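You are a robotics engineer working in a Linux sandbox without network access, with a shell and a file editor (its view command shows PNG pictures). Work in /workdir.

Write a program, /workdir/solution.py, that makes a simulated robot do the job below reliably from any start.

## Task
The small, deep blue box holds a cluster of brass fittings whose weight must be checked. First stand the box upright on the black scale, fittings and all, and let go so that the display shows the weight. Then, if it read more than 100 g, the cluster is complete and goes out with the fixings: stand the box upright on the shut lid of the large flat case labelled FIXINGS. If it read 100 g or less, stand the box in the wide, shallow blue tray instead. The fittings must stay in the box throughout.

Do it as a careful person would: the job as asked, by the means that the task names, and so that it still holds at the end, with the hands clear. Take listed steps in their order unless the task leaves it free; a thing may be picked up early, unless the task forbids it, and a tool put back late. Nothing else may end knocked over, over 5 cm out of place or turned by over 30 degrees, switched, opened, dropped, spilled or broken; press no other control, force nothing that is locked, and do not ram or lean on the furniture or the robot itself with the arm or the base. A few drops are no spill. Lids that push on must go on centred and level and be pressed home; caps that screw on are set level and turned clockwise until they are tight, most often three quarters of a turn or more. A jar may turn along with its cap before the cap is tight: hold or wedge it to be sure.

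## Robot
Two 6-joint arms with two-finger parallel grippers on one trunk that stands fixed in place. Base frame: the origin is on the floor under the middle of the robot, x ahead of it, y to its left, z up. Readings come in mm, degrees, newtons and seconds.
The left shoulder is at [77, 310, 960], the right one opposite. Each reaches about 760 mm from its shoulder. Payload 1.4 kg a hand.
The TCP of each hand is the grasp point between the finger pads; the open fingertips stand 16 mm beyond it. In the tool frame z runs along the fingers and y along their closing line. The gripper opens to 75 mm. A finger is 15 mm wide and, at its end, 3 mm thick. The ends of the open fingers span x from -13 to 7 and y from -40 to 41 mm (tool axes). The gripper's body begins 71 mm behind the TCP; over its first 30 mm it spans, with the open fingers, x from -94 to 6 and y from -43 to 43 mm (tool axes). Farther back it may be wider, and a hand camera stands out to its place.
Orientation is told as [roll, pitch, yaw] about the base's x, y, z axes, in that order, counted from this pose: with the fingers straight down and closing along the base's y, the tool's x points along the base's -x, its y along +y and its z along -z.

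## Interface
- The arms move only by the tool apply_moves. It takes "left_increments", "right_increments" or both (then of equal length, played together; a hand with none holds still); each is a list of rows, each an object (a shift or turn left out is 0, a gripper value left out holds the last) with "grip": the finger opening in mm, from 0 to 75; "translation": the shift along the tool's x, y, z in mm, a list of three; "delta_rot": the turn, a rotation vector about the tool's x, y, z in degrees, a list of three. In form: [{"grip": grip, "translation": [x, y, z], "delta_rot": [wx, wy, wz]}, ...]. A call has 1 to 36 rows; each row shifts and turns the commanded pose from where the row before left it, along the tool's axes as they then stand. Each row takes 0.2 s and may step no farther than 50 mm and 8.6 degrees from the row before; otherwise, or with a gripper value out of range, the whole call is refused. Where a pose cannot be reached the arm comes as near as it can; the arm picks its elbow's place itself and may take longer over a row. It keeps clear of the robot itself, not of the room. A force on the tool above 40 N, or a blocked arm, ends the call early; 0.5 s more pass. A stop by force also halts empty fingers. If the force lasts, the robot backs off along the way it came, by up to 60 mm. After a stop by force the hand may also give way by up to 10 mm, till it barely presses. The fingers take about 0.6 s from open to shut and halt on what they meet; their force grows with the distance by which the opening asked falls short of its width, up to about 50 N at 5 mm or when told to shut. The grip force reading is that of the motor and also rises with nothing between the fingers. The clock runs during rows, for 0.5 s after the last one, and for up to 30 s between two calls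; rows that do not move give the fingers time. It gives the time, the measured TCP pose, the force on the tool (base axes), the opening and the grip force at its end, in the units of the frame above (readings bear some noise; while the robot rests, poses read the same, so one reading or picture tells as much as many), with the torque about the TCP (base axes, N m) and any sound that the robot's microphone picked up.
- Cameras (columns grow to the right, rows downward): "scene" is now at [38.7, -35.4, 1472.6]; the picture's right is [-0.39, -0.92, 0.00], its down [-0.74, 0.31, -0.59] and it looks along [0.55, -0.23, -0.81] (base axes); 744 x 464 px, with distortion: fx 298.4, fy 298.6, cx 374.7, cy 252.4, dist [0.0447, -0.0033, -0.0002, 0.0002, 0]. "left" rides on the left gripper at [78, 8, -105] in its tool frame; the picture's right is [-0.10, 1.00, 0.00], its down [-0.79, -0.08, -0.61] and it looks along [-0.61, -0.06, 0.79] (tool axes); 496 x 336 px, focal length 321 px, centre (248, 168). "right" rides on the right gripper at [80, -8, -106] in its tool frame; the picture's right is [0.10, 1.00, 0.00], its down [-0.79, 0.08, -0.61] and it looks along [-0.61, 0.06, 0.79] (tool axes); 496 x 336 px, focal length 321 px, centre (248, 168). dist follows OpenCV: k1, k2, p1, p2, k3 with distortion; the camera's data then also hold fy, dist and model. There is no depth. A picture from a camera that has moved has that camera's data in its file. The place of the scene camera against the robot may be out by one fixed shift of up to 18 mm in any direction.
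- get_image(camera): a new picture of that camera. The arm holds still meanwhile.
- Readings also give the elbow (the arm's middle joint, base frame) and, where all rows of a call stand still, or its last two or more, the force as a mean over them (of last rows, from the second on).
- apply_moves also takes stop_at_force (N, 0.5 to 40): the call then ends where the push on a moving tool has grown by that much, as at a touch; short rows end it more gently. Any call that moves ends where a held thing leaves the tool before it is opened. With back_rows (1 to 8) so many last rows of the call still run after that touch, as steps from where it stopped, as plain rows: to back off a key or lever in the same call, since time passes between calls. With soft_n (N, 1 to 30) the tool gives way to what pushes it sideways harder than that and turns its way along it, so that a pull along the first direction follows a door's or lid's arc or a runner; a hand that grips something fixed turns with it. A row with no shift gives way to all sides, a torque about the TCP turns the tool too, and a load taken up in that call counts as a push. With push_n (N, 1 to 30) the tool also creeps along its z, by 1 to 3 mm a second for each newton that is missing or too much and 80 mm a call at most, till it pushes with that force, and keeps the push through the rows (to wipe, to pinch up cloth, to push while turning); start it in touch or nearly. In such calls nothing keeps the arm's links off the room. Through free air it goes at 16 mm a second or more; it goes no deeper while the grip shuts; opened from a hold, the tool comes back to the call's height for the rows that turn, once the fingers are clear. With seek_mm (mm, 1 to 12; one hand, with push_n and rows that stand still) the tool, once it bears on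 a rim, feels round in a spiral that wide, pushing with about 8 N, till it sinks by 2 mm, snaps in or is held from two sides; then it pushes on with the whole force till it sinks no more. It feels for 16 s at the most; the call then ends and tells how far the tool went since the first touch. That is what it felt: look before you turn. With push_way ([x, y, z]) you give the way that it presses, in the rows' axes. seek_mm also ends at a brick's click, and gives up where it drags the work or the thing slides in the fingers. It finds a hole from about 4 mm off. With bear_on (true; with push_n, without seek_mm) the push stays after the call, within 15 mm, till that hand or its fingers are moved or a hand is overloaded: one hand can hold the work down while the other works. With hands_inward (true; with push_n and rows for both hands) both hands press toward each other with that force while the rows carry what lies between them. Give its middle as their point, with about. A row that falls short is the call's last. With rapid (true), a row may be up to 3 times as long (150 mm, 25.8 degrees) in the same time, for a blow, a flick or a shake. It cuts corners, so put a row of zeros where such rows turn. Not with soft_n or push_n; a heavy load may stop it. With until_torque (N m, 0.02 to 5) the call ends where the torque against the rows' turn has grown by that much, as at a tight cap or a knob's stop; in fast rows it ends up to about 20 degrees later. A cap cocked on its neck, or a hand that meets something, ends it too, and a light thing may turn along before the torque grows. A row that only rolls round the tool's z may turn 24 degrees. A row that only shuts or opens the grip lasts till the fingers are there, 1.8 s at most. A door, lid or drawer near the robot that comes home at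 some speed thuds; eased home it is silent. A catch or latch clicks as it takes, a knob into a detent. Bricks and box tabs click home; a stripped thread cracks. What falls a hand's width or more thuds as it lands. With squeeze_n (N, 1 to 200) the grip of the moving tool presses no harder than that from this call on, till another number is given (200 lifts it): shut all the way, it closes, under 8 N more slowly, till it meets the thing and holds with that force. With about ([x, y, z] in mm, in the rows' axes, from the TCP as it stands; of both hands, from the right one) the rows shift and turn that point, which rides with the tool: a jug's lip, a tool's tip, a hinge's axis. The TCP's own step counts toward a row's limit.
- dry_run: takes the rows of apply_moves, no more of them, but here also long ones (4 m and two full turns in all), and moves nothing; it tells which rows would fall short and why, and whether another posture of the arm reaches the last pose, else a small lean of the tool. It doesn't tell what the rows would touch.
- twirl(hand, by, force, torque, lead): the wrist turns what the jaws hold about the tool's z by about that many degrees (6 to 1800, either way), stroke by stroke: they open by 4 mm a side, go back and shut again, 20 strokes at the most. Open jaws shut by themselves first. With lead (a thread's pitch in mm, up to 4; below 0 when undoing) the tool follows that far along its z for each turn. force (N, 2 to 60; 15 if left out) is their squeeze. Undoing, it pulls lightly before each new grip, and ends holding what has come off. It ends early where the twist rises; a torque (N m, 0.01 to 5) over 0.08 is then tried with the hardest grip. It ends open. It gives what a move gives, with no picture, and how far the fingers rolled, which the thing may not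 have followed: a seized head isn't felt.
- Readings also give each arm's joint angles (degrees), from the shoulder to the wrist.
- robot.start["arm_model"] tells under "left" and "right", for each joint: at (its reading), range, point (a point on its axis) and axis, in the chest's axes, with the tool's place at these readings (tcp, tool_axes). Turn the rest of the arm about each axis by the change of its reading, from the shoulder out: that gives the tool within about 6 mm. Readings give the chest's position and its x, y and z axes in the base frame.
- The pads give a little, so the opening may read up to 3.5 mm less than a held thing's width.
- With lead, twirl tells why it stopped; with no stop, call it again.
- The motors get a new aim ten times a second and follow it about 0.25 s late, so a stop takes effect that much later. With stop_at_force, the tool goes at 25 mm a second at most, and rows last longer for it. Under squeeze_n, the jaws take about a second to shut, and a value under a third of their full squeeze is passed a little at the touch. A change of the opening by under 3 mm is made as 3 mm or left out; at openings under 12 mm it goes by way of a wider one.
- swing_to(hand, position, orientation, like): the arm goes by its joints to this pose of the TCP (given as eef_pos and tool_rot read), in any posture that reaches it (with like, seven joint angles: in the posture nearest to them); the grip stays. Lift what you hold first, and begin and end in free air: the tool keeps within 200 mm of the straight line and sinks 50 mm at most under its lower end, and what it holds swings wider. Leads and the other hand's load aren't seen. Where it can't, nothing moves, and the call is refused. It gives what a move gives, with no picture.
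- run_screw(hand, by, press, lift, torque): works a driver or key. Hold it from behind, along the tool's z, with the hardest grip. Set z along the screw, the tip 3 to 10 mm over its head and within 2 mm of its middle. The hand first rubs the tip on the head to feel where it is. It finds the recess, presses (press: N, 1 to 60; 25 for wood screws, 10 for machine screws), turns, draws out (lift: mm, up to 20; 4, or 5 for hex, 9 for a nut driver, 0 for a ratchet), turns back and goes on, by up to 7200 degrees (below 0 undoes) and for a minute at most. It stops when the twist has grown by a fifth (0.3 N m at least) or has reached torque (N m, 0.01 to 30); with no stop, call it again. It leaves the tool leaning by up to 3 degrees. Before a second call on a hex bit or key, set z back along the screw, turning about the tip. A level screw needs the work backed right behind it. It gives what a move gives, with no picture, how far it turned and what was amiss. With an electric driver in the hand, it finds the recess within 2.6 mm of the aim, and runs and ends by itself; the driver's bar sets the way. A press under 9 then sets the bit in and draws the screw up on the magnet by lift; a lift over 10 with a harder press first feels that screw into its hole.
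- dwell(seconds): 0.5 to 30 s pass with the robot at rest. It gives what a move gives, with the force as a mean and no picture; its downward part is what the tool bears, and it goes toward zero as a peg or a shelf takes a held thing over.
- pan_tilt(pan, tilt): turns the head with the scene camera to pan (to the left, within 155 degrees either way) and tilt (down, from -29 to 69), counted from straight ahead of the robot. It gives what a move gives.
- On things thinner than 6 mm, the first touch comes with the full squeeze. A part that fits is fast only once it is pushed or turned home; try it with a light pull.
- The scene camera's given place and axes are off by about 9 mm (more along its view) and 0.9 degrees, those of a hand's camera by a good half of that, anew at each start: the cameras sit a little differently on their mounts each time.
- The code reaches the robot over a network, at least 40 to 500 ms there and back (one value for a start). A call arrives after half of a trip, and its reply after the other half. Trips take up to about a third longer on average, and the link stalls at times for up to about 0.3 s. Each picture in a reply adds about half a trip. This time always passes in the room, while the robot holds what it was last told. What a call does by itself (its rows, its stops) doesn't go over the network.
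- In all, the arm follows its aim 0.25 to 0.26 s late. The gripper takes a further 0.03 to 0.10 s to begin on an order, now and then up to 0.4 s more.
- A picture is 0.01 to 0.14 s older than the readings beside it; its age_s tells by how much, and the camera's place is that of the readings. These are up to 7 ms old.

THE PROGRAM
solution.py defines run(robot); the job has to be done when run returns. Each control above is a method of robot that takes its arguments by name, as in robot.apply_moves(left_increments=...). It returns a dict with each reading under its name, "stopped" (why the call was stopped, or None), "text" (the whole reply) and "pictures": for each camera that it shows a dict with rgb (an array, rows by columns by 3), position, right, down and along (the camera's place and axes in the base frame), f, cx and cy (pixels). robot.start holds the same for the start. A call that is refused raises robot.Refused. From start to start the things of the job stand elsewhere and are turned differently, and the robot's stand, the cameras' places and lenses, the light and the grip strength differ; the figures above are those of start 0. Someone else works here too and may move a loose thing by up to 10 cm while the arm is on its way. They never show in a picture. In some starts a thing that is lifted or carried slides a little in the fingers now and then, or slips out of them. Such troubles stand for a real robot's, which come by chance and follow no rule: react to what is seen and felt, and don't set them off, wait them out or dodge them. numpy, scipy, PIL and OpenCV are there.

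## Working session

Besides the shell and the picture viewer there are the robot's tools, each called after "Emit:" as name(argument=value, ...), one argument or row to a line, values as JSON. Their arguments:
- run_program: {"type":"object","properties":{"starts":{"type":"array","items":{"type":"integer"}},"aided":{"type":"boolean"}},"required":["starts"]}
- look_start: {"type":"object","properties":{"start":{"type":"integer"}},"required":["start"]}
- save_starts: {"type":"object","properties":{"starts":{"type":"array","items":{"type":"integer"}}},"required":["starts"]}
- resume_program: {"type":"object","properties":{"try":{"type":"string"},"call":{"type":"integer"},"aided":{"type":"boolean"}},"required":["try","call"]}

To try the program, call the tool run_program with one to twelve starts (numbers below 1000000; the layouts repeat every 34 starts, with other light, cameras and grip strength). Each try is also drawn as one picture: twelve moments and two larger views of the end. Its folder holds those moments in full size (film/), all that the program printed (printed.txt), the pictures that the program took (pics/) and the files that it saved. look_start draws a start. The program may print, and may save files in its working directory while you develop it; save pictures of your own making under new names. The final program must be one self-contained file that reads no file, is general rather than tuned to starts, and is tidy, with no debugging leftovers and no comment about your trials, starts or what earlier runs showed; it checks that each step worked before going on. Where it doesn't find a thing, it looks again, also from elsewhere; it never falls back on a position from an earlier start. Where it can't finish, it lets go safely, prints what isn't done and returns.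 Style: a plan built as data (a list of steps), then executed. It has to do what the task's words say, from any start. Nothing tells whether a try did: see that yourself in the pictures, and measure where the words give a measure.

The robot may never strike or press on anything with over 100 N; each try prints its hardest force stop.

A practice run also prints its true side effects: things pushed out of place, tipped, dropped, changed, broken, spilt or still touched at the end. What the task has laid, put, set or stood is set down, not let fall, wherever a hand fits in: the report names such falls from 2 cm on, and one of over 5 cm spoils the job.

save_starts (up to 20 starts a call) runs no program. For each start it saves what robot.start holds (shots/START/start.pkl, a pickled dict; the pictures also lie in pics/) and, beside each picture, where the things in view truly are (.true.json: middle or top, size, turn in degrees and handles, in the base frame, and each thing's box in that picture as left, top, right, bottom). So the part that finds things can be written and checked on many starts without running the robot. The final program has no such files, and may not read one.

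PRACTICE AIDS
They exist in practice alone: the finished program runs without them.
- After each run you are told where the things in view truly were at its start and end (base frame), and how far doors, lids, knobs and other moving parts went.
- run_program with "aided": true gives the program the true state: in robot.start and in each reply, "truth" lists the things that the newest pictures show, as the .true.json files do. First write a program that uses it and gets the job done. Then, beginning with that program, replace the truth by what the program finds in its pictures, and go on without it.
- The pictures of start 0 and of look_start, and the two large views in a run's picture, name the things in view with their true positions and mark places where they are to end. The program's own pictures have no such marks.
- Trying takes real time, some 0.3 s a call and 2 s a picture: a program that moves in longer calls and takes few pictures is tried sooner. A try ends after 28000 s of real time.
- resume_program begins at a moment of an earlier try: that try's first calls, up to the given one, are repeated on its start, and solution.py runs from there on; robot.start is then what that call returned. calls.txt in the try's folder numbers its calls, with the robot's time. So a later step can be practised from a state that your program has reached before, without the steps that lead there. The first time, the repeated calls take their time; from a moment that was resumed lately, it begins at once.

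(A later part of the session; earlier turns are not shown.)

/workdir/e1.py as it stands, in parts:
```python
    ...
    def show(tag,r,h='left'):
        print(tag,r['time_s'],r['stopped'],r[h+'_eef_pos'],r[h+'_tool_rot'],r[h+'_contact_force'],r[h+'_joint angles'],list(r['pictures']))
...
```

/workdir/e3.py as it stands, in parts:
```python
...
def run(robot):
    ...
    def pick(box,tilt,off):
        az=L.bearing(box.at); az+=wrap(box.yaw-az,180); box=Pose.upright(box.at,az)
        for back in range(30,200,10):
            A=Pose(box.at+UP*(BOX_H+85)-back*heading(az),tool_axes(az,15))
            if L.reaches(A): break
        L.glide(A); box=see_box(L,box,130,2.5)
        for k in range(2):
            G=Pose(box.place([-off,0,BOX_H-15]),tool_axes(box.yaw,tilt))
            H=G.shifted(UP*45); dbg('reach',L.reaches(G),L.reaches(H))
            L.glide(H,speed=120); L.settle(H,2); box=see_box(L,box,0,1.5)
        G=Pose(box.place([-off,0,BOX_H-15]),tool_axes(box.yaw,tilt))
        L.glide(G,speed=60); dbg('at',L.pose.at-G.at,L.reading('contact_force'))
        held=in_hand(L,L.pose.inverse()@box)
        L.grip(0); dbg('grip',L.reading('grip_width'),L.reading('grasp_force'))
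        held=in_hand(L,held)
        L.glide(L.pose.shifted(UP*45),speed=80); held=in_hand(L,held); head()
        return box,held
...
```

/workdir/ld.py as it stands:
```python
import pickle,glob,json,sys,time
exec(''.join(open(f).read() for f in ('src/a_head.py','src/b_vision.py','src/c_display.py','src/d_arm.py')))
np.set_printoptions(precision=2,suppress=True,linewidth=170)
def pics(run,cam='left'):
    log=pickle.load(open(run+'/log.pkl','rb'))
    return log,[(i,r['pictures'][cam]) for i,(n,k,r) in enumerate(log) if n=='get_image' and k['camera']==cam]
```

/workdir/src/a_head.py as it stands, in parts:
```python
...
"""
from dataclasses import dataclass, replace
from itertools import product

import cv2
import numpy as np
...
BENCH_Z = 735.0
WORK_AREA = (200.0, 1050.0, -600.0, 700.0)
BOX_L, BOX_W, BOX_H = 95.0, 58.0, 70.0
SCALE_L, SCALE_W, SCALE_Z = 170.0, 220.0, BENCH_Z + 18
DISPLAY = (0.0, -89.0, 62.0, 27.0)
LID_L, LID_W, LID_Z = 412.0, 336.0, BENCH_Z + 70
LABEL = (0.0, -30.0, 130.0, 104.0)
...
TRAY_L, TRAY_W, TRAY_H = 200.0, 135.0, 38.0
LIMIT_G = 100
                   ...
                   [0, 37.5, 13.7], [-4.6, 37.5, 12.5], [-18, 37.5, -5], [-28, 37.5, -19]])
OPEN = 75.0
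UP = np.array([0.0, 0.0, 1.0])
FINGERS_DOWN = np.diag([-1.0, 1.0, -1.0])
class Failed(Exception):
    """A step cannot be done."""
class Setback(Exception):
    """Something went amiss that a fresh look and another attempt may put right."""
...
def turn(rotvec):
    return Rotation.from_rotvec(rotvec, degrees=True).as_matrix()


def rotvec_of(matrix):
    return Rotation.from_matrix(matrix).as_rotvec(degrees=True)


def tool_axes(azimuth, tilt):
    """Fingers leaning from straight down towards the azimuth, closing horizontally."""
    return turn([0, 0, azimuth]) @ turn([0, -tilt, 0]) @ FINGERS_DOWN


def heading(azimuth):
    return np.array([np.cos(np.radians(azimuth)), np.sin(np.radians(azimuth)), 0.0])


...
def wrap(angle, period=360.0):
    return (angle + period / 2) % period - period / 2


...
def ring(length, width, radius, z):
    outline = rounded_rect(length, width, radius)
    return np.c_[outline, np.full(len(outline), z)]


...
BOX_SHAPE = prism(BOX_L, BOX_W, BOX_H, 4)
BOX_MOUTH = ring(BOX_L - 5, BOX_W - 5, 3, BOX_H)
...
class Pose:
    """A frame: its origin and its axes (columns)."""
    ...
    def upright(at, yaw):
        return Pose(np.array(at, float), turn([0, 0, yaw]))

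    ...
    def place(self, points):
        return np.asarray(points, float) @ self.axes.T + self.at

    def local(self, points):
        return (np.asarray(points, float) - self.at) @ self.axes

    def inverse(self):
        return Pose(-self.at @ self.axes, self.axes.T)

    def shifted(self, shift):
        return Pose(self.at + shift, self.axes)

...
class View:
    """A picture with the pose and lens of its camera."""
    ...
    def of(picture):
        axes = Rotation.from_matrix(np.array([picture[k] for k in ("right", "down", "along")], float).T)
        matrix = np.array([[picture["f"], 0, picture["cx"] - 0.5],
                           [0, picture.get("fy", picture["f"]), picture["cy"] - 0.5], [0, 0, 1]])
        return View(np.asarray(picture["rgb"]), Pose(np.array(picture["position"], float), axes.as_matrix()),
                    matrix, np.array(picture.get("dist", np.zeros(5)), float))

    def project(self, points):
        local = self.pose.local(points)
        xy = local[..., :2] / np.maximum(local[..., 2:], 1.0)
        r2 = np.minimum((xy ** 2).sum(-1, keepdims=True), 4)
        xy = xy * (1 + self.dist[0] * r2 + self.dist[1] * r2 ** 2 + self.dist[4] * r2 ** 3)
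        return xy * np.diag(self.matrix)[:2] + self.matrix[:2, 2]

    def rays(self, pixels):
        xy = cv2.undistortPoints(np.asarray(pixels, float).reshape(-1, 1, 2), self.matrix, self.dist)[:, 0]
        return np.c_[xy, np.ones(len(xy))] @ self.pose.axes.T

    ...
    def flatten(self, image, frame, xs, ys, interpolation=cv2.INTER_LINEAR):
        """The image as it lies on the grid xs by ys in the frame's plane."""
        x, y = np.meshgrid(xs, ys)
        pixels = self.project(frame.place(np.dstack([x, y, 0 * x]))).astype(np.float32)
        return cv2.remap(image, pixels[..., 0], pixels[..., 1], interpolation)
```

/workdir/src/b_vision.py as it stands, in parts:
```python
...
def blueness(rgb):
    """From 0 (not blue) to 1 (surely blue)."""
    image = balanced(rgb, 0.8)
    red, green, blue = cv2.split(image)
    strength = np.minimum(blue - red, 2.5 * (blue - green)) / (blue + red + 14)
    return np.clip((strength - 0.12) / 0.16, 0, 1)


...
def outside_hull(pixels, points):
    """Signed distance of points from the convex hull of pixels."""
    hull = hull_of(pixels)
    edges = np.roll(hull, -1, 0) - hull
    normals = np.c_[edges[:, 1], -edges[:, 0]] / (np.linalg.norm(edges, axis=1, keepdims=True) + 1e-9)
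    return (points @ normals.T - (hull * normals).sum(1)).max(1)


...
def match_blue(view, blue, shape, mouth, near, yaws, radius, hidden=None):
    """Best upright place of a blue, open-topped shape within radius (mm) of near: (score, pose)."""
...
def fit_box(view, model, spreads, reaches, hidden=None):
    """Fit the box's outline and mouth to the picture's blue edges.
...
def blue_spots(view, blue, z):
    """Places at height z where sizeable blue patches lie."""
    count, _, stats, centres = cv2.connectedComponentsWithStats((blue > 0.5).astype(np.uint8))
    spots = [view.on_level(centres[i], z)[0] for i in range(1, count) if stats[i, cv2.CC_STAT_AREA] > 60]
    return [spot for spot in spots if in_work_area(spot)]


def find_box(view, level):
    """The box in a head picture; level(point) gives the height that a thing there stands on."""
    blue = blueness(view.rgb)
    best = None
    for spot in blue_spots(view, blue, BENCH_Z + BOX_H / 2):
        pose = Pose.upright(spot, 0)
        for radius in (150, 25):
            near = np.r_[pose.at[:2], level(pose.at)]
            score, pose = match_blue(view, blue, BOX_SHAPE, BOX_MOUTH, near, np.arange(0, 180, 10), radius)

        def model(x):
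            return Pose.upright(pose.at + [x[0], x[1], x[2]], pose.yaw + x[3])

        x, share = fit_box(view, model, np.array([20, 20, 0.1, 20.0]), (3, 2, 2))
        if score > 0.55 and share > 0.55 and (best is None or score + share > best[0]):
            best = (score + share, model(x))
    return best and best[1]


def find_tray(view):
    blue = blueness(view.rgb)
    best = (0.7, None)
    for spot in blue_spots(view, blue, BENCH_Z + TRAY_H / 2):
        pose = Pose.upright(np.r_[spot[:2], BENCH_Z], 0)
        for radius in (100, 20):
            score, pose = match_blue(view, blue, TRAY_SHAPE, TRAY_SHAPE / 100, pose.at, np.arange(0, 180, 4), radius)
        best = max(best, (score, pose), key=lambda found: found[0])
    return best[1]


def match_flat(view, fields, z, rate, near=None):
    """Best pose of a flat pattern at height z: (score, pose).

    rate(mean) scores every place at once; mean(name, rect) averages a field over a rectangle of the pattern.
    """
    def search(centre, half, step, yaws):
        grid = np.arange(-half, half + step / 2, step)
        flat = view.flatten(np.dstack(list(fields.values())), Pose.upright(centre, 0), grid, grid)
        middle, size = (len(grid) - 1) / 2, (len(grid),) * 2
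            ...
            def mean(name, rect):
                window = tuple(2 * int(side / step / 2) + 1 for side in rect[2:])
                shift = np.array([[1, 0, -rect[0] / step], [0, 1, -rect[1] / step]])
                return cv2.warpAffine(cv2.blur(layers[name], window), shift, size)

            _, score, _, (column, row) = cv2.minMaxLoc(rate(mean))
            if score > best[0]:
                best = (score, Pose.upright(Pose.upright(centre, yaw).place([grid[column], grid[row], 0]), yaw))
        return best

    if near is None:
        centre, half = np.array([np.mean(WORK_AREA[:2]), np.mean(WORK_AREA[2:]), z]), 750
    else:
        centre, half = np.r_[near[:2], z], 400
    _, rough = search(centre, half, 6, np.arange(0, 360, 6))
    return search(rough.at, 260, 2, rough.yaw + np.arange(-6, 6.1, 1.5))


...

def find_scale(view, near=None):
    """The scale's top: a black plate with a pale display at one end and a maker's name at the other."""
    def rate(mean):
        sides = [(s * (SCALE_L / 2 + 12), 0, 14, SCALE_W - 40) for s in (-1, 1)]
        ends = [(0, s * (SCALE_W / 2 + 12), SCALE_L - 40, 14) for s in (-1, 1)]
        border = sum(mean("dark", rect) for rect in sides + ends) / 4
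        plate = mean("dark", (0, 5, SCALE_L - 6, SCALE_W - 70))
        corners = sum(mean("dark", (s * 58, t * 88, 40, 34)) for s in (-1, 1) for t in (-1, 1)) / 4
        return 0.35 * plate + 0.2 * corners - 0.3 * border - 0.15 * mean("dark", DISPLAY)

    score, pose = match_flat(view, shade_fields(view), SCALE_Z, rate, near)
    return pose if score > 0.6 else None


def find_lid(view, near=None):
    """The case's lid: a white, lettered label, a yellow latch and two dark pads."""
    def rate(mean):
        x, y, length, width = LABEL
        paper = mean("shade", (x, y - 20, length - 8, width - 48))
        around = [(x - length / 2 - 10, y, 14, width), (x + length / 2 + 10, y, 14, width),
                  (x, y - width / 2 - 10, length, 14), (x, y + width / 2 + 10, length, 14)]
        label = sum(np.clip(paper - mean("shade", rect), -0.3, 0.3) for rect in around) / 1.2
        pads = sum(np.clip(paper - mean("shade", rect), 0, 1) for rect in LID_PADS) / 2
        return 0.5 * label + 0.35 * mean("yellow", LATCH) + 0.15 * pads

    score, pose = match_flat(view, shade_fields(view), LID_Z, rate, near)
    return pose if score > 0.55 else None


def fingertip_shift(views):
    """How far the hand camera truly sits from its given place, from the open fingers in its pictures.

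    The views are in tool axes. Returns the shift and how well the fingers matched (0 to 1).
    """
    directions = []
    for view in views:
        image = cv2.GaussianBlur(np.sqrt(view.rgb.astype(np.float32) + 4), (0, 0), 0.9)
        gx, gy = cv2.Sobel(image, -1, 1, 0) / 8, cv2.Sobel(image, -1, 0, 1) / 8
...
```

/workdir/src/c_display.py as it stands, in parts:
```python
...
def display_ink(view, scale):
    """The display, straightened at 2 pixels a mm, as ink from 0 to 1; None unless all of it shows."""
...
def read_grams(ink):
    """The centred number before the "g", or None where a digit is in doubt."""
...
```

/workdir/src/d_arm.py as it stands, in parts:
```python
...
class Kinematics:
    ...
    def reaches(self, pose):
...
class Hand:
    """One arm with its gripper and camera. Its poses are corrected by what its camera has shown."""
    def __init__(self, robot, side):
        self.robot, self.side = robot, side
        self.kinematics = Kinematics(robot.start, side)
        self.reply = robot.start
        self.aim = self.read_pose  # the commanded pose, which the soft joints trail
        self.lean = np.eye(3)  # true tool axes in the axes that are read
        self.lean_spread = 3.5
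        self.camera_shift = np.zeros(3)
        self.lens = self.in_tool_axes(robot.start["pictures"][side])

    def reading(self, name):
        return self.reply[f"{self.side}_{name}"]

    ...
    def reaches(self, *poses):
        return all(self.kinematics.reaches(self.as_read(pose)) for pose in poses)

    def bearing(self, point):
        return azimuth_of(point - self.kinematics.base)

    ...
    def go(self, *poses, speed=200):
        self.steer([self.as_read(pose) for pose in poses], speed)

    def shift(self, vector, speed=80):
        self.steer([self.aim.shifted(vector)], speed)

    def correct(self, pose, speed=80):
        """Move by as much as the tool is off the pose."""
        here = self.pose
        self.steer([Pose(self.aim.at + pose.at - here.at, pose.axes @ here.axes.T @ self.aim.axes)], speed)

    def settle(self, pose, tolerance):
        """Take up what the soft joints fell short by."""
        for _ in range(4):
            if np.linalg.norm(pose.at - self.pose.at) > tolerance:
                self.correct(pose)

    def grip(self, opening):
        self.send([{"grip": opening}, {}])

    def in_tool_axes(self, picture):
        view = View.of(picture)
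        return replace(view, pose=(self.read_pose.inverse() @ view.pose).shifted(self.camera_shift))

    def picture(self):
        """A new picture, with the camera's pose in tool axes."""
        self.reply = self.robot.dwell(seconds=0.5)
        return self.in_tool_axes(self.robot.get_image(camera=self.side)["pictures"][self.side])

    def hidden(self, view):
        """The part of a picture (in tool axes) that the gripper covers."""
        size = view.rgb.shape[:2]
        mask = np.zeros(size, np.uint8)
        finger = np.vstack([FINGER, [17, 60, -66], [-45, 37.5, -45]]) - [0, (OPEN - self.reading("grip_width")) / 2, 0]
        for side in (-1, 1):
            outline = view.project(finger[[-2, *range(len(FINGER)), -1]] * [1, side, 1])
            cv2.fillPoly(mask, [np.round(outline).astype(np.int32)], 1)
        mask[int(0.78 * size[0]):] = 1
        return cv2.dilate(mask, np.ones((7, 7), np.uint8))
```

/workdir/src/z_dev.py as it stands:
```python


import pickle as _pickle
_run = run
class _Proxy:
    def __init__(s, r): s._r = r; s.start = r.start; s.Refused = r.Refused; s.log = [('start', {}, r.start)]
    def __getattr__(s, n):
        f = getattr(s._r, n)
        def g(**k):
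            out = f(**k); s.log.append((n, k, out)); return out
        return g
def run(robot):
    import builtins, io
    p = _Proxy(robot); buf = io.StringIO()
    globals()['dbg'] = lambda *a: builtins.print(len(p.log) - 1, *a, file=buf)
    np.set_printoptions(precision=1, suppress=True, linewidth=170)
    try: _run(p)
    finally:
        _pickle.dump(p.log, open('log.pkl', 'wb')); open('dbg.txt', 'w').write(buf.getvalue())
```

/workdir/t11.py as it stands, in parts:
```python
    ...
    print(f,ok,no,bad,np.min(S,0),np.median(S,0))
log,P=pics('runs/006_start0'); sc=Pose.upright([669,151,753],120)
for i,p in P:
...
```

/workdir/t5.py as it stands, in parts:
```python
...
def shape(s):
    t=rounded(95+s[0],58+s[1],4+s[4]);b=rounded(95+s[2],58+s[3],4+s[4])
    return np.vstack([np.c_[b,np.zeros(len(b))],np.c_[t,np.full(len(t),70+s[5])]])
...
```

```bash
cd /workdir; python - <<'E'
s=open('src/b_vision.py').read()
a=s.index('def find_box(view, level):'); b=s.index('def find_tray(view):')
s=s[:a]+'''def find_boxes(view, z):
    """Every (quality, pose) at which a head picture shows the box standing upright at height z."""
    blue = blueness(view.rgb)
    for spot in blue_spots(view, blue, z + BOX_H / 2):
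        pose = Pose.upright(np.r_[spot[:2], z], 0)
        for radius in (60, 20):
            score, pose = match_blue(view, blue, BOX_SHAPE, BOX_MOUTH, pose.at, np.arange(0, 180, 10), radius)

        def model(x):
            return Pose.upright(pose.at + [x[0], x[1], 0], pose.yaw + x[2])

        if score > 0.55:
            x, share = fit_box(view, model, np.array([20.0, 20, 20]), (3, 2, 2))
            dbg("head box", z, round(score, 2), round(share, 2), model(x).at, round(model(x).yaw))
            if share > 0.55:
                yield score + share, model(x)


'''+s[b:]
s=s.replace('''def match_flat(view, fields, z, rate, near=None):''','''def match_flat(view, fields, z, rate):''')
s=s.replace('''    if near is None:
        centre, half = np.array([np.mean(WORK_AREA[:2]), np.mean(WORK_AREA[2:]), z]), 750
    else:
        centre, half = np.r_[near[:2], z], 400
    _, rough = search(centre, half, 6, np.arange(0, 360, 6))
''','''    _, rough = search([np.mean(WORK_AREA[:2]), np.mean(WORK_AREA[2:]), z], 750, 6, np.arange(0, 360, 6))
''')
s=s.replace('(view, near=None)','(view)').replace(', rate, near)',', rate)')
s=s.replace('''    return pose if score > 0.6 else None''','''    dbg("scale", round(score, 2), pose.at, round(pose.yaw))
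    return pose if score > 0.66 else None''').replace('''    return pose if score > 0.55 else None''','''    dbg("lid", round(score, 2), pose.at, round(pose.yaw))
    return pose if score > 0.55 else None''')
a=s.index('def fingertip_shift')
s=s[:a]+'''def follow(before, pose, size, after):
    """Where a thing seen at pose in one head picture lies in a later one, which may hide half of it; or None."""
    step, reach = 3.0, 50

    def slopes(view, frame, margin):
        xs, ys = (step * np.arange(-n, n + 1) for n in (side / 2 // step + margin for side in size))
        flat = cv2.GaussianBlur(np.log(view.flatten(view.rgb, frame, xs, ys).mean(2, np.float32) + 15), (0, 0), 0.8)
        slope = np.dstack([cv2.Sobel(flat, -1, 1, 0), cv2.Sobel(flat, -1, 0, 1)]) / 8
        return slope / np.sqrt((slope ** 2).sum(2, keepdims=True) + 0.06 ** 2)

    pattern = slopes(before, pose, 3)
    best = (0.25, None)
    for yaw in range(-45, 46, 3):
        frame = Pose.upright(pose.at, pose.yaw + yaw)
        scores = cv2.matchTemplate(slopes(after, frame, 3 + reach), pattern, cv2.TM_CCORR) / (pattern ** 2).sum()
        _, score, _, spot = cv2.minMaxLoc(scores)
        if score > best[0]:
            best = (score, Pose(frame.place([*(step * (np.array(spot) - reach)), 0]), frame.axes))
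        if yaw == 0:
            unmoved = scores[reach, reach]
    dbg("follow", size, round(unmoved, 2), round(best[0], 2), best[1] and (best[1].at - pose.at, round(wrap(best[1].yaw - pose.yaw))))
    return pose if unmoved > 0.85 * best[0] else best[1]


'''+s[a:]
open('src/b_vision.py','w').write(s)
s=open('src/a_head.py').read()
s=s.replace("LID_L, LID_W, LID_Z = 412.0, 336.0, BENCH_Z + 70","LID_L, LID_W, LID_Z = 412.0, 336.0, BENCH_Z + 75")
open('src/a_head.py','w').write(s)
s=open('ld.py').read().replace("def pics","dbg=print\ndef pics"); open('ld.py','w').write(s)
E
cat > t12.py <<'E'
exec(open('ld.py').read())
log,P=pics('runs/006_start0','scene'); V=[View.of(p) for i,p in P]
t=time.time(); sc=find_scale(V[0]); lid=find_lid(V[0]); tr=find_tray(V[0]); b=list(find_boxes(V[0],735))[0][1]; print(time.time()-t)
for (i,p),v in zip(P,V):
    print('--',i)
    follow(V[0],sc,(170,220),v); follow(V[0],lid,(412,336),v); follow(V[0],b.shifted(UP*45),(125,90),v)
    for z in (735,753,810): list(find_boxes(v,z))
print('moved')
for v in V[1:3]:
  for d,yaw in (([60,-40,0],0),([-20,0,0],0),([30,80,0],25)):
    M=Pose.upright(sc.at+d,yaw)@Pose.upright(-sc.at,0)
    t=time.time(); follow(replace(V[0],pose=M@V[0].pose),M@sc,(170,220),v); print(time.time()-t)
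E
python t12.py
```

```text
scale 0.81 [678.76 141.32 753.  ] 117
lid 0.95 [ 546.59 -308.43  810.  ] -135
head box 735 0.83 0.93 [494.18  88.15 735.  ] 135
1.1084380149841309
-- 8
follow (170, 220) 0.99 0.99 (array([0., 0., 0.]), 0)
follow (412, 336) 1.0 1.0 (array([0., 0., 0.]), 0)
follow (125, 90) 0.99 0.99 (array([0., 0., 0.]), 0)
head box 735 0.83 0.93 [494.18  88.15 735.  ] 135
head box 753 0.82 0.91 [482.67  85.16 753.  ] 139
head box 810 0.73 0.53 [455.64  79.5  810.  ] 153
-- 29
follow (170, 220) 0.28 0.28 (array([0., 0., 0.]), 0)
follow (412, 336) 0.95 0.95 (array([0., 0., 0.]), 0)
follow (125, 90) 0.07 0.27 (array([ 8.53, 12.7 ,  0.  ]), 0)
head box 735 0.68 0.63 [499.41 100.77 735.  ] 136
head box 753 0.69 0.66 [489.51  98.26 753.  ] 137
head box 810 0.61 0.6 [460.03  91.32 810.  ] 142
-- 33
follow (170, 220) 0.46 0.46 (array([0., 0., 0.]), 0)
follow (412, 336) 0.94 0.94 (array([0., 0., 0.]), 0)
follow (125, 90) 0.07 0.28 (array([110.61, 114.22,   0.  ]), 33)
head box 735 0.69 0.68 [716.91 148.15 735.  ] 161
head box 753 0.68 0.63 [702.56 144.8  753.  ] 164
head box 810 0.72 0.59 [654.59 134.72 810.  ] 169
-- 45
follow (170, 220) 0.39 0.39 (array([0., 0., 0.]), 0)
follow (412, 336) 0.94 0.94 (array([0., 0., 0.]), 0)
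follow (125, 90) 0.08 0.27 (array([201.07,  33.37,   0.  ]), 12)
head box 735 0.59 0.0 [883.59 392.63 735.  ] 110
head box 735 0.67 0.49 [681.97 138.5  735.  ] 106
head box 753 0.58 0.0 [861.74 386.22 753.  ] 120
head box 753 0.67 0.4 [667.09 133.34 753.  ] 105
head box 810 0.57 0.0 [797.84 362.3  810.  ] 110
head box 810 0.63 0.54 [635.77 127.74 810.  ] 170
-- 57
follow (170, 220) 0.59 0.59 (array([0., 0., 0.]), 0)
follow (412, 336) 0.95 0.95 (array([0., 0., 0.]), 0)
follow (125, 90) 0.07 0.28 (array([206. ,  40.9,   0. ]), 12)
head box 735 0.6 0.53 [768.24 316.1  735.  ] 134
head box 735 0.6 1.0 [696.88 141.62 735.  ] 168
head box 753 0.6 0.51 [748.96 310.17 753.  ] 135
head box 753 0.68 1.0 [680.51 138.22 753.  ] 169
head box 810 0.58 0.48 [689.35 293.88 810.  ] 135
head box 810 0.77 0.83 [627.23 126.84 810.  ] 175
-- 77
follow (170, 220) 0.32 0.33 (array([ 1.36, -2.67,  0.  ]), 0)
follow (412, 336) 0.94 0.94 (array([0., 0., 0.]), 0)
follow (125, 90) 0.06 0.26 (array([-144.26,  -77.52,    0.  ]), 45)
-- 81
follow (170, 220) 0.72 0.72 (array([0., 0., 0.]), 0)
follow (412, 336) 0.67 0.67 (array([0., 0., 0.]), 0)
follow (125, 90) 0.14 0.31 (array([-23.34,  13.58,   0.  ]), 15)
-- 93
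follow (170, 220) 0.71 0.71 (array([0., 0., 0.]), 0)
follow (412, 336) 0.71 0.71 (array([0., 0., 0.]), 0)
follow (125, 90) 0.07 0.34 (array([-32.45,  -0.28,   0.  ]), 12)
-- 97
follow (170, 220) 0.73 0.73 (array([0., 0., 0.]), 0)
follow (412, 336) 0.82 0.82 (array([0., 0., 0.]), 0)
follow (125, 90) 0.06 0.25 (array([-140.35, -139.05,    0.  ]), -42)
head box 735 0.58 0.84 [ 587.26 -311.67  735.  ] 122
head box 753 0.65 0.98 [ 574.64 -304.28  753.  ] 125
head box 810 0.59 0.62 [689.39 294.56 810.  ] 136
head box 810 0.81 1.0 [ 529.52 -278.    810.  ] 129
moved
follow (170, 220) 0.01 0.28 (array([-60.68,  39.79,   0.  ]), 0)
0.1710951328277588
follow (170, 220) 0.02 0.28 (array([20.12,  0.15,  0.  ]), 0)
0.17049670219421387
follow (170, 220) 0.05 0.27 (array([-29.02, -79.74,   0.  ]), -27)
0.1920015811920166
follow (170, 220) 0.0 0.45 (array([-60.68,  39.79,   0.  ]), 0)
0.1775052547454834
follow (170, 220) 0.1 0.46 (array([20.12,  0.15,  0.  ]), 0)
0.17643523216247559
follow (170, 220) 0.12 0.44 (array([-28.87, -79.9 ,   0.  ]), -24)
0.17888593673706055
```

```bash
cd /workdir; python - <<'E'
s=open('src/d_arm.py').read()
s=s.replace('''    def hidden(self, view):
        """The part of a picture (in tool axes) that the gripper covers."""
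        size = view.rgb.shape[:2]
''','''    def calibrate(self):
        """Find the camera's true place from the fingertips; True if they showed clearly."""
        self.camera_shift = np.zeros(3)
        self.fingertip_views.append(self.picture())
        self.camera_shift, quality = fingertip_shift(self.fingertip_views)
        self.lens = replace(self.lens, pose=self.fingertip_views[-1].pose.shifted(self.camera_shift))
        dbg("calibrate", self.side, self.camera_shift, round(quality, 2))
        return quality > 0.5

    def viewpoint(self, point, pixel, distance, axes):
        """The pose with these axes from which the camera sees the point at that pixel and distance."""
        ray = self.lens.rays([pixel])[0]
        return Pose(point - axes @ (self.lens.pose.at + distance * ray / np.linalg.norm(ray)), axes)

    def underside(self, pose):
        """The lowest point of the camera, with the tool at this pose."""
        return pose.place(self.lens.pose.at) - UP * CAMERA_RADIUS

    def hidden(self):
        """The part of the camera's picture that the gripper covers."""
        view, size = self.lens, self.lens.rgb.shape[:2]
''')
s=s.replace('''        self.lens = self.in_tool_axes(robot.start["pictures"][side])
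''','''        self.lens = self.in_tool_axes(robot.start["pictures"][side])
        self.fingertip_views = [self.lens]
''')
s=s.replace('''    def bearing(self, point):''','''    def holds_box(self):
        return abs(self.reading("grip_width") - BOX_W) < 6

    def bearing(self, point):''')
open('src/d_arm.py','w').write(s)
s=open('src/a_head.py').read()
s=s.replace("OPEN = 75.0\n","""GRIPPER = np.array([[x, y, z] for y in (-55, 55) for x, z in ((-13, 16), (8, 16), (-94, -71), (-94, -101), (35, -101))])
CAMERA_RADIUS = 22.0
OPEN = 75.0
""").replace("from itertools import product\n","from itertools import product\nfrom typing import Callable\n")
open('src/a_head.py','w').write(s)
s=open('src/b_vision.py').read()
s=s.replace("            if share > 0.55:","            if share > 0.65:")
open('src/b_vision.py','w').write(s)
E
cat > src/e_job.py <<'E'

# ---------------------------------------------------------------- the job

@dataclass(frozen=True)
class Site:
    """A thing that the box can stand on or in."""
    name: str
    find: Callable
    size: tuple  # length and width
    floor: float  # the height at which the box stands there
    rim: float  # the height that it must clear on its way
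    spot: tuple  # its best place, in the thing's frame
    room: tuple  # the rectangle that it must keep within

    def covers(self, pose, point, margin=0.0):
        return bool(np.all(np.abs(pose.local(point)[:2]) < np.array(self.size) / 2 + margin))

    def has_room(self, pose, box, slack=0.0):
        corners = pose.local(box.place(BOX_SHAPE))[:, :2] - self.room[:2]
        return bool(np.all(np.abs(corners) < np.array(self.room[2:]) / 2 + slack))


SCALE = Site("scale", find_scale, (SCALE_L, SCALE_W), SCALE_Z, SCALE_Z, (0, 18), (0, 18, 150, 164))
LID = Site("lid", find_lid, (LID_L, LID_W), LID_Z, LID_Z + 5, (-15, -30), (0, 0, 260, 300))
TRAY = Site("tray", find_tray, (TRAY_L, TRAY_W), BENCH_Z + 3, BENCH_Z + TRAY_H, (0, 0), (0, 0, 176, 115))
SITES = (SCALE, LID, TRAY)

PARKED = {"right": Pose(np.array([200.0, -560, 1000]), tool_axes(-60, 0)),
          "left": Pose(np.array([260.0, 500, 1000]), tool_axes(40, 0))}
HEAD_TURNS = ((5, 54), (-15, 54), (25, 50), (5, 42), (0, 64))
GRIP_POINT = np.array([-8.0, 0, BOX_H - 18])  # in the frame of the box, whose x points away from the hand
HOVER = 52.0  # of the open fingers over the grip point
CLEARANCE = 35.0  # of the carried box over what it passes


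class Job:
    """What is known of the bench, and the steps that act on it."""

    def __init__(self, robot):
        self.robot = robot
        self.hands = [Hand(robot, side) for side in PARKED]
        self.hand = self.hands[-1]
        self.sightings = {}  # site: (head picture, pose in it) when it was found
        self.places = {}  # site: its latest pose, as the head camera has it
        self.overview = self.box_seen = None  # the latest clear head picture and the box in it
        self.offset, self.offsets = np.zeros(3), []  # from the head camera's places to the arm's
        self.box = None  # where the box last stood, as the arm has it
        self.grasp = None  # the tool in the box's frame
        self.held = None  # the box in the tool's frame, while it is carried
        self.grams = None

    # ---- looking with the head

    def head_view(self):
        return View.of(self.robot.get_image(camera="scene")["pictures"]["scene"])

    def place_of(self, site):
        return self.places[site].shifted(self.offset)

    def site_under(self, point, margin=0.0):
        """The highest site under a point of the head camera's, if any."""
        under = [site for site, pose in self.places.items() if pose and site.covers(pose, point, margin)]
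        return max(under, key=lambda site: site.rim, default=None)

    def floor_at(self, point):
        site = self.site_under(point)
        return site.floor if site else BENCH_Z

    def rim_near(self, point, margin):
        site = self.site_under(point - self.offset, margin)
        return site.rim if site else BENCH_Z

    def follow_site(self, site, view):
        return follow(*self.sightings[site], site.size, view) if site in self.sightings else None

    def park(self):
        for hand in self.hands:
            parked = PARKED[hand.side]
            if np.linalg.norm(hand.pose.at - parked.at) > 30:
                hand.go(parked, speed=240)
                hand.aim = hand.read_pose

    def calibrate(self):
        self.park()
        for hand in self.hands:
            for swing in (20, -20, 0):
                if hand.calibrate():
                    break
                hand.go(Pose(hand.pose.at, turn([0, 0, swing]) @ PARKED[hand.side].axes))
            else:
                raise Failed(f"the {hand.side} camera does not show the fingers")

    def survey(self, wanted):
        """With the arms out of the way, find the box and the sites, turning the head till they show."""
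        self.park()
        for pan, tilt in HEAD_TURNS:
            self.robot.pan_tilt(pan=pan, tilt=tilt)
            view = self.overview = self.head_view()
            for site in SITES:
                self.places[site] = self.follow_site(site, view)
                if self.places[site] is None:
                    self.places[site] = site.find(view)
                    if self.places[site]:
                        self.sightings[site] = (view, self.places[site])
            floors = {BENCH_Z, *(site.floor for site in SITES if self.places[site])}
            boxes = [found for z in floors for found in find_boxes(view, z) if self.floor_at(found[1].at) == z]
            if boxes and self.places[wanted]:
                self.box_seen = max(boxes, key=lambda found: found[0])[1]
                return
        raise Setback(f"the {wanted.name} is nowhere to be seen" if boxes else "no upright box is to be seen")

    # ---- looking with the hand

    def view_box(self, box):
        """Go where the hand camera has the whole box before it."""
        for tilt in range(15, 60, 5):
            pose = self.hand.viewpoint(box.at + UP * BOX_H / 2, (248, 110), 250, tool_axes(box.yaw, tilt))
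            if self.hand.reaches(pose):
                break
        self.hand.go(pose)

    def see_box(self, guess, radius=0, yaw_spread=1.5):
        """The standing box in a new hand picture, and the lean of the tool that the picture shows."""
        hand = self.hand
        own, hidden = hand.picture(), hand.hidden()
        tool, near = hand.pose, guess
        if radius:
            view = replace(own, pose=tool @ own.pose)
            blue = blueness(view.rgb)
            for reach in (radius, 15):
                _, near = match_blue(view, blue, BOX_SHAPE, BOX_MOUTH, near.at, guess.yaw + np.arange(-90, 90, 5),
                                     reach, hidden)
            dbg("coarse", round(_, 2), near.at, round(near.yaw, 1))
            if abs(near.yaw - guess.yaw) > 22:
                raise Setback("the box stands turned otherwise than it was seen")

        def standing(x):
            return Pose.upright(near.at + x[:3], guess.yaw + x[3])

        def model(x):
            return Pose(tool.at, tool.axes @ turn(x[4:])).inverse() @ standing(x)

        spreads = np.array([20, 20, 5, yaw_spread, *[hand.lean_spread] * 3], float)
        x, share = fit_box(own, model, spreads, (20, 10, 4, 3), hidden)
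        dbg("see box", standing(x).at, round(standing(x).yaw, 1), "share", round(share, 2), "lean", rotvec_of(hand.lean @ turn(x[4:])))
        if share < 0.6:
            raise Setback("the hand camera does not show the box standing where it was expected")
        return standing(x), hand.lean @ turn(x[4:])

    def see_box_in_fingers(self, guess):
        """The box's pose in tool axes from a new hand picture, or None if it does not fit near the guess."""
        own, hidden = self.hand.picture(), self.hand.hidden()
        best = (0.6, None)
        for sag in (0, 6, 12, 18):
            start = guess.shifted(-sag * UP @ self.hand.pose.axes)

            def model(x):
                return Pose(x[:3], turn(x[3:])) @ start

            x, share = fit_box(own, model, np.array([6, 3, 6, 2, 5, 2.0]), (24, 10, 4, 3), hidden)
            dbg("in fingers", sag, x, round(share, 2), "box", (self.hand.pose @ model(x)).at, rotvec_of((self.hand.pose @ model(x)).axes))
            if share > best[0]:
                best = (share, model(x))
            if share > 0.8:
                break
        return best[1]

    # ---- picking up

    def goal_on(self, site, hand, grasp):
        """The pose nearest the site's best spot at which this hand can stand the box, and how far short it is."""
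        place = self.place_of(site)
        spot = np.r_[place.place([*site.spot, 0])[:2], site.floor]
        bearing = hand.bearing(spot)
        lengthwise = bearing + wrap(place.yaw - bearing, 180)
        for short, yaw in product(range(0, 130, 4), (bearing, lengthwise)):
            goal = Pose.upright(spot - short * heading(yaw), yaw)
            tool = goal @ grasp
            if site.has_room(place, goal) and hand.reaches(tool.shifted(UP * (site.rim - site.floor + CLEARANCE)), tool):
                return goal, short
        return None, np.inf

    def choose_grasp(self, site):
        """The hand, and the least tilt of its fingers, that get the box nearest its best spot on the site."""
        options = []
        for hand, tilt in product(self.hands, range(25, 61, 5)):
            bearing = hand.bearing(self.box_seen.at)
            box = Pose.upright(self.box_seen.at + self.offset, bearing + wrap(self.box_seen.yaw - bearing, 180))
            grasp = Pose(GRIP_POINT, tool_axes(0, tilt))
            tool = box @ grasp
            camera = hand.underside(tool)
            clear = camera[2] > max(self.rim_near(camera, CAMERA_RADIUS) + 8, BENCH_Z + 28)
            spare = 0 if self.offsets else 12 * heading(bearing)
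            if clear and hand.reaches(tool.shifted(spare), tool.shifted(spare + UP * HOVER)):
                short = self.goal_on(site, hand, grasp)[1]
                options.append((short + 0.2 * tilt, hand, grasp, box))
        cost, self.hand, self.grasp, self.box = min(options, key=lambda o: o[0], default=(np.inf, self.hand, None, None))
        dbg("grasp", self.hand.side, [(o[1].side[0], round(o[0])) for o in options], cost)
        if cost == np.inf:
            raise Setback(f"neither arm reaches both the box and the {site.name}")

    def sight_box(self):
        """Find the box with the hand camera, which also tells how far the head camera is out."""
        self.view_box(self.box)
        box, lean = self.see_box(self.box, radius=80, yaw_spread=2.5)
        offset = (box.at - self.box_seen.at) * [1, 1, 0]
        agrees = any(np.linalg.norm(offset - earlier) < 14 for earlier in self.offsets)
        self.offsets.append(offset)
        dbg("offset", offset, agrees)
        if not agrees:
            middle = self.box_seen.shifted(UP * BOX_H / 2)
            if follow(self.overview, middle, (BOX_L + 40, BOX_W + 40), self.head_view()) is not middle:
                raise Setback("the box has been moved")
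            self.hand.lean_spread = 1.5
        self.offset, self.box, self.hand.lean = offset, box, lean

    def grip_box(self):
        hand = self.hand
        hand.go((self.box @ self.grasp).shifted(UP * HOVER), speed=140)
        self.box, hand.lean = self.see_box(self.box)
        hand.lean_spread = 1.5
        tool = self.box @ self.grasp
        hand.settle(Pose(np.r_[tool.at[:2], hand.pose.at[2]], tool.axes), 2.5)
        hand.correct(tool, speed=70)
        hand.settle(tool, 4)
        between = self.see_box_in_fingers(hand.pose.inverse() @ self.box)
        dbg("at grip", hand.pose.at - tool.at, between and between.place(GRIP_POINT))
        if between is None or np.any(np.abs(between.place(GRIP_POINT)) > (12, 8, 12)):
            raise Setback("the box is not between the fingers")
        hand.grip(0)
        dbg("grip", hand.reading("grip_width"), hand.reading("grasp_force"))
        if not hand.holds_box():
            raise Setback("the fingers did not close on the box's sides")
        self.held = between.shifted(-between.place(GRIP_POINT) * [0, 1, 0])

    # ---- carrying and setting down

    def check_hold(self):
        held = self.see_box_in_fingers(self.held)
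        if not self.hand.holds_box():
            raise Setback("the box has slipped out of the fingers")
        self.held = held or self.held

    def carry_over(self, goal):
        """Lift the box clear of all that is on its way and bring it over the goal, upright."""
        hand, here = self.hand, self.hand.pose @ self.held
        height = CLEARANCE + max(self.rim_near(point, BOX_L) for point in np.linspace(here.at, goal.at, 10))
        if here.at[2] < height - 8:
            lifted = Pose.upright(np.r_[here.at[:2], height], here.yaw) @ self.held.inverse()
            hand.correct(lifted, speed=90)
            hand.settle(lifted, 12)
            self.check_hold()
        hover = Pose(np.r_[goal.at[:2], height], goal.axes) @ self.held.inverse()
        hand.go(hover.shifted(UP * 8), speed=150)
        hand.settle(Pose(np.r_[hover.at[:2], hand.pose.at[2]], hover.axes), 6)
        self.check_hold()

    def carry(self, site):
        """Bring the box over the site, following it if it has been moved meanwhile."""
        for _ in range(3):
            goal, short = self.goal_on(site, self.hand, self.held.inverse())
            dbg("goal", goal and goal.at, short, goal and self.place_of(site).local(goal.at))
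            if goal is None:
                raise Setback(f"the {site.name} is out of reach")
            self.carry_over(goal)
            before, self.places[site] = self.places[site], self.follow_site(site, self.head_view()) or self.places[site]
            if np.linalg.norm(self.places[site].at - before.at) < 8:
                if site.has_room(self.place_of(site), self.hand.pose @ self.held, slack=8):
                    return
        raise Setback(f"the box does not come to lie over the {site.name}")

    def set_down(self, floor):
        """Lower the box till the hand sinks no further, let go and draw back."""
        hand = self.hand
        box = hand.pose @ self.held
        hand.shift(UP * (hand.pose.at[2] - box.at[2] + floor + 14 - hand.aim.at[2]), speed=70)
        heights = [hand.pose.at[2]]
        while len(heights) < 3 or heights[-3] - heights[-1] > 2.5:
            if (hand.pose @ self.held).at[2] < floor - 30:
                raise Setback("nothing bears the box where it was to stand")
            hand.shift(-4 * UP)
            heights.append(hand.pose.at[2])
        box = hand.pose @ self.held
        dbg("landed", box.at, rotvec_of(box.axes), np.diff(heights), "pressing", hand.pose.at - hand.aim.at)
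        hand.shift(UP * max(hand.pose.at[2] - hand.aim.at[2] - 2, 0))
        hand.grip(OPEN)
        self.box, self.held = Pose.upright(np.r_[box.at[:2], floor], box.yaw), None
        self.draw_back()

    def draw_back(self):
        self.hand.shift(65 * UP - 35 * self.hand.pose.axes[:, 2], speed=110)

    def stand_on(self, site):
        self.set_down(site.floor)
        self.view_box(self.box)
        self.box, self.hand.lean = self.see_box(self.box, radius=40, yaw_spread=3)
        if not site.has_room(self.place_of(site), self.box, slack=15):
            raise Setback(f"the box does not stand well on the {site.name}")

    def let_go(self):
        """Leave the hand empty and clear; a box still in it is put back where it stood."""
        if self.held and self.hand.holds_box():
            self.carry_over(self.box)
            self.set_down(self.box.at[2])
        elif np.linalg.norm(self.hand.pose.at - PARKED[self.hand.side].at) > 30:
            self.held = None
            self.hand.grip(OPEN)
            self.draw_back()

    # ---- weighing

    def display_viewpoints(self):
        """Poses well apart from which the hand camera sees the display past the box, the sharpest first."""
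        hand, scale = self.hand, self.place_of(SCALE)
        frame = Pose(scale.place([*DISPLAY[:2], 0]), scale.axes)
        outline = frame.place(ring(DISPLAY[2] + 6, DISPLAY[3] + 6, 3, 0))
        free = cv2.distanceTransform(np.pad(1 - hand.hidden()[1:-1, 1:-1], 1), cv2.DIST_L2, 3)
        ranked = []
        for tilt, roll, pixel, distance in product(range(0, 60, 8), range(-105, 106, 15),
                                                   ((248, 75), (120, 75), (376, 75), (248, 170)), range(170, 350, 25)):
            pose = hand.viewpoint(frame.at, pixel, distance, tool_axes(hand.bearing(frame.at), tilt) @ turn([0, 0, roll]))
            if min(pose.place(GRIPPER)[:, 2].min(), hand.underside(pose)[2]) > SCALE_Z + BOX_H + 35:
                view = replace(hand.lens, pose=pose @ hand.lens.pose)
                pixels = view.project(outline)
                sharpness = np.linalg.svd(view.project(frame.place(np.eye(3)[:2])) - pixel, compute_uv=False)[1]
                in_frame = map_coordinates(free, pixels.T[::-1], order=0).min()
                past_box = outside_hull(view.project(self.box.place(BOX_SHAPE)), pixels).min()
                ranked.append((min(sharpness, 1.4) - 0.02 * max(25 - in_frame, 0) - 0.03 * max(12 - past_box, 0), pose))
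        taken = []
        for merit, pose in sorted(ranked, key=lambda entry: -entry[0]):
            eye = pose.place(hand.lens.pose.at)
            if merit > 0 and all(np.linalg.norm(eye - other) > 35 for other in taken) and hand.reaches(pose):
                taken.append(eye)
                dbg("viewpoint", round(merit, 2), pose.at, eye)
                yield pose

    def read_display(self):
        """Read the weight, from one place after another till two readings agree."""
        readings = []
        for pose in islice(self.display_viewpoints(), 6):
            self.hand.go(pose)
            own = self.hand.picture()
            ink = display_ink(replace(own, pose=self.hand.pose @ own.pose), self.place_of(SCALE))
            grams = None if ink is None else read_grams(ink)
            dbg("read", grams, ink is None)
            if grams and grams in readings:
                self.grams = grams
                print(f"The scale reads {grams} g.")
                return
            readings.append(grams)
        raise Setback("the display shows no steady weight")

    def confirm(self, site):
        """With the hands clear, see that the box stays where it was put."""
        self.survey(site)
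        if self.box_seen.at[2] != site.floor or not site.has_room(self.places[site], self.box_seen, slack=15):
            raise Setback(f"the box is not on the {site.name}")


# ---------------------------------------------------------------- the plan

@dataclass(frozen=True)
class Stage:
    """Steps that belong together; after a setback they begin anew. A step is a method of Job and its arguments."""
    aim: str
    steps: list
    applies: Callable = lambda job: True


def move_box_to(site):
    return [(Job.survey, site), (Job.choose_grasp, site), (Job.sight_box,), (Job.grip_box,),
            (Job.carry, site), (Job.stand_on, site)]


PLAN = [
    Stage("get ready", [(Job.calibrate,)]),
    Stage("weigh the box on the scale", move_box_to(SCALE) + [(Job.read_display,)]),
    Stage("stand the box on the FIXINGS case", move_box_to(LID) + [(Job.confirm, LID)],
          applies=lambda job: job.grams is None or job.grams > LIMIT_G),
    Stage("stand the box in the tray", move_box_to(TRAY) + [(Job.confirm, TRAY)],
          applies=lambda job: job.grams is not None and job.grams <= LIMIT_G),
]
ATTEMPTS = 5


def carry_out(job, stage):
    for _ in range(ATTEMPTS):
        try:
            for action, *arguments in stage.steps:
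                dbg("STEP", action.__name__)
                action(job, *arguments)
            return
        except Setback as setback:
            print(f"Setback: {setback}.")
            dbg("SETBACK", setback)
            job.let_go()
    raise Failed("it went amiss at every attempt")


def run(robot):
    job = Job(robot)
    for number, stage in enumerate(PLAN):
        try:
            if stage.applies(job):
                carry_out(job, stage)
        except (Failed, Setback, robot.Refused) as reason:
            with suppress(Setback, robot.Refused):
                job.let_go()
                job.park()
            print(f"Stopped: {reason}. Not done:", "; ".join(s.aim for s in PLAN[number:] if s.applies(job)))
            return
    print("Done.")
E
sed -i 's/^from itertools import product/from itertools import islice, product/; s/^from dataclasses import dataclass, replace/from contextlib import suppress\nfrom dataclasses import dataclass, replace/' src/a_head.py
cat > mk.sh <<'E'
#!/bin/bash
cd /workdir
if [ "$1" = final ]; then
  cat src/a_head.py <(echo) src/b_vision.py <(echo) src/c_display.py <(echo) src/d_arm.py <(echo) src/e_job.py | grep -v '^ *dbg(' > solution.py
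else
  cat src/a_head.py src/b_vision.py src/c_display.py src/d_arm.py src/e_job.py "$@" src/z_dev.py > solution.py
fi
python -m py_compile solution.py
E
./mk.sh
sed -i "s#'src/d_arm.py')#'src/d_arm.py','src/e_job.py')#" ld.py
cat > t13.py <<'E'
exec(open('ld.py').read())
class R: pass
for s in range(int(sys.argv[1]),int(sys.argv[2])):
    r=R(); r.start=pickle.load(open(f'shots/{s}/start.pkl','rb'))
    T={t['name']:t for t in json.load(open(f'shots/{s}/pics/000_scene.true.json'))['things']}
    j=Job(r); out=[]; dbg=lambda *a: out.append(a)
    b=np.array(T['junction box']['centre']); sc=T['mixing scale']
    j.places={SCALE:Pose.upright(np.r_[sc['centre'][:2],753],sc['yaw']),LID:Pose.upright(b+[59,-396,40],-135)}
    j.box_seen=Pose.upright(b-UP*35,135); t=time.time()
    j.choose_grasp(SCALE); g,sh=j.goal_on(SCALE,j.hand,j.grasp); tl=lambda: round(np.degrees(np.arccos(-j.grasp.axes[2,2])))
    txt=f'{s} scale tilt {tl()} short {sh}'; j.box=g; t1=time.time()
    vp=list(islice(j.display_viewpoints(),4)); txt+=f" merit {[float(o[1]) for o in out if o[0]=='viewpoint']}"; t2=time.time()
    j.offsets=[1]; j.box_seen=g; j.choose_grasp(LID); g,sh=j.goal_on(LID,j.hand,j.grasp)
    print(txt,'lid',j.hand.side,tl(),sh,j.places[LID].local(g.at)[:2],'t %.1f %.1f %.1f'%(t1-t,t2-t1,time.time()-t2))
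E
python t13.py 0 34
```

```text
Traceback (most recent call last):
  File "/workdir/t13.py", line 13, in <module>
    j.offsets=[1]; j.box_seen=g; j.choose_grasp(LID); g,sh=j.goal_on(LID,j.hand,j.grasp)
                                 ~~~~~~~~~~~~~~^^^^^
  File "<string>", line 873, in choose_grasp
OverflowError: cannot convert float infinity to integer
```

```bash
cd /workdir; sed -i 's/(o\[1\].side\[0\], round(o\[0\]))/(o[1].side[0], float(o[0]))/' src/e_job.py; python t13.py 0 34; wc -l src/*.py
```

```text
0 scale tilt 35 short 0 merit [1.22, 1.15, 1.08, 1.08] lid left 60 20 [-16.87 -49.91] t 0.1 1.0 0.8
1 scale tilt 25 short 0 merit [1.28, 1.26, 1.2, 1.18] lid left 55 0 [-15. -30.] t 0.0 0.5 0.7
2 scale tilt 50 short 0 merit [1.24, 1.22, 1.21, 1.2] lid left 60 20 [-16.86 -49.91] t 0.3 0.4 0.3
3 scale tilt 35 short 0 merit [1.32, 1.31, 1.29, 1.25] lid left 60 16 [-15.39 -46.  ] t 0.1 0.4 0.7
4 scale tilt 45 short 0 merit [1.26, 1.24, 1.23, 1.21] lid left 60 20 [-14.13 -49.98] t 0.2 0.4 0.6
5 scale tilt 35 short 0 merit [1.18, 1.14, 1.06, 1.03] lid left 60 68 [-16.57 -97.98] t 0.1 1.1 1.1
6 scale tilt 35 short 0 merit [1.18, 1.11, 1.06, 1.01] lid left 60 16 [-15.38 -46.  ] t 0.1 1.2 0.8
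7 scale tilt 35 short 0 merit [1.18, 1.11, 1.05, 1.0] lid left 60 16 [-15.38 -46.  ] t 0.1 1.3 0.8
8 scale tilt 25 short 0 merit [1.29, 1.26, 1.25, 1.21] lid left 60 16 [-15.38 -46.  ] t 0.1 0.5 0.9
9 scale tilt 40 short 0 merit [1.32, 1.32, 1.28, 1.28] lid left 60 68 [-16.57 -97.98] t 0.2 0.4 1.0
10 scale tilt 25 short 0 merit [1.32, 1.31, 1.29, 1.28] lid left 55 0 [-15. -30.] t 0.1 0.4 0.8
11 scale tilt 35 short 0 merit [1.32, 1.32, 1.32, 1.32] lid left 60 16 [-14.3  -45.98] t 0.1 0.4 0.7
12 scale tilt 30 short 0 merit [1.2, 1.14, 1.08, 1.07] lid left 60 16 [-15.39 -46.  ] t 0.2 1.1 0.8
13 scale tilt 35 short 0 merit [1.26, 1.25, 1.23, 1.19] lid left 60 16 [-15.38 -46.  ] t 0.1 0.5 0.9
14 scale tilt 40 short 0 merit [1.24, 1.23, 1.21, 1.21] lid left 60 16 [-15.38 -46.  ] t 0.4 0.4 0.5
15 scale tilt 25 short 0 merit [1.32, 1.32, 1.32, 1.31] lid left 55 0 [-15. -30.] t 0.1 0.4 0.7
16 scale tilt 50 short 0 merit [1.08, 0.93, 0.9, 0.89] lid left 60 68 [-12.2  -97.94] t 0.3 2.1 0.7
17 scale tilt 50 short 0 merit [1.27, 1.26, 1.21, 1.19] lid left 60 68 [-12.22 -97.94] t 0.3 0.5 0.8
18 scale tilt 25 short 0 merit [1.27, 1.23, 1.23, 1.15] lid left 60 20 [-16.86 -49.91] t 0.0 0.6 1.1
  163 src/a_head.py
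  290 src/b_vision.py
   66 src/c_display.py
  156 src/d_arm.py
  412 src/e_job.py
   19 src/z_dev.py
 1106 totalTraceback (most recent call last):
  File "/workdir/t13.py", line 13, in <module>
    j.offsets=[1]; j.box_seen=g; j.choose_grasp(LID); g,sh=j.goal_on(LID,j.hand,j.grasp)
                                 ~~~~~~~~~~~~~~^^^^^
  File "<string>", line 875, in choose_grasp
Setback: neither arm reaches both the box and the lid
```

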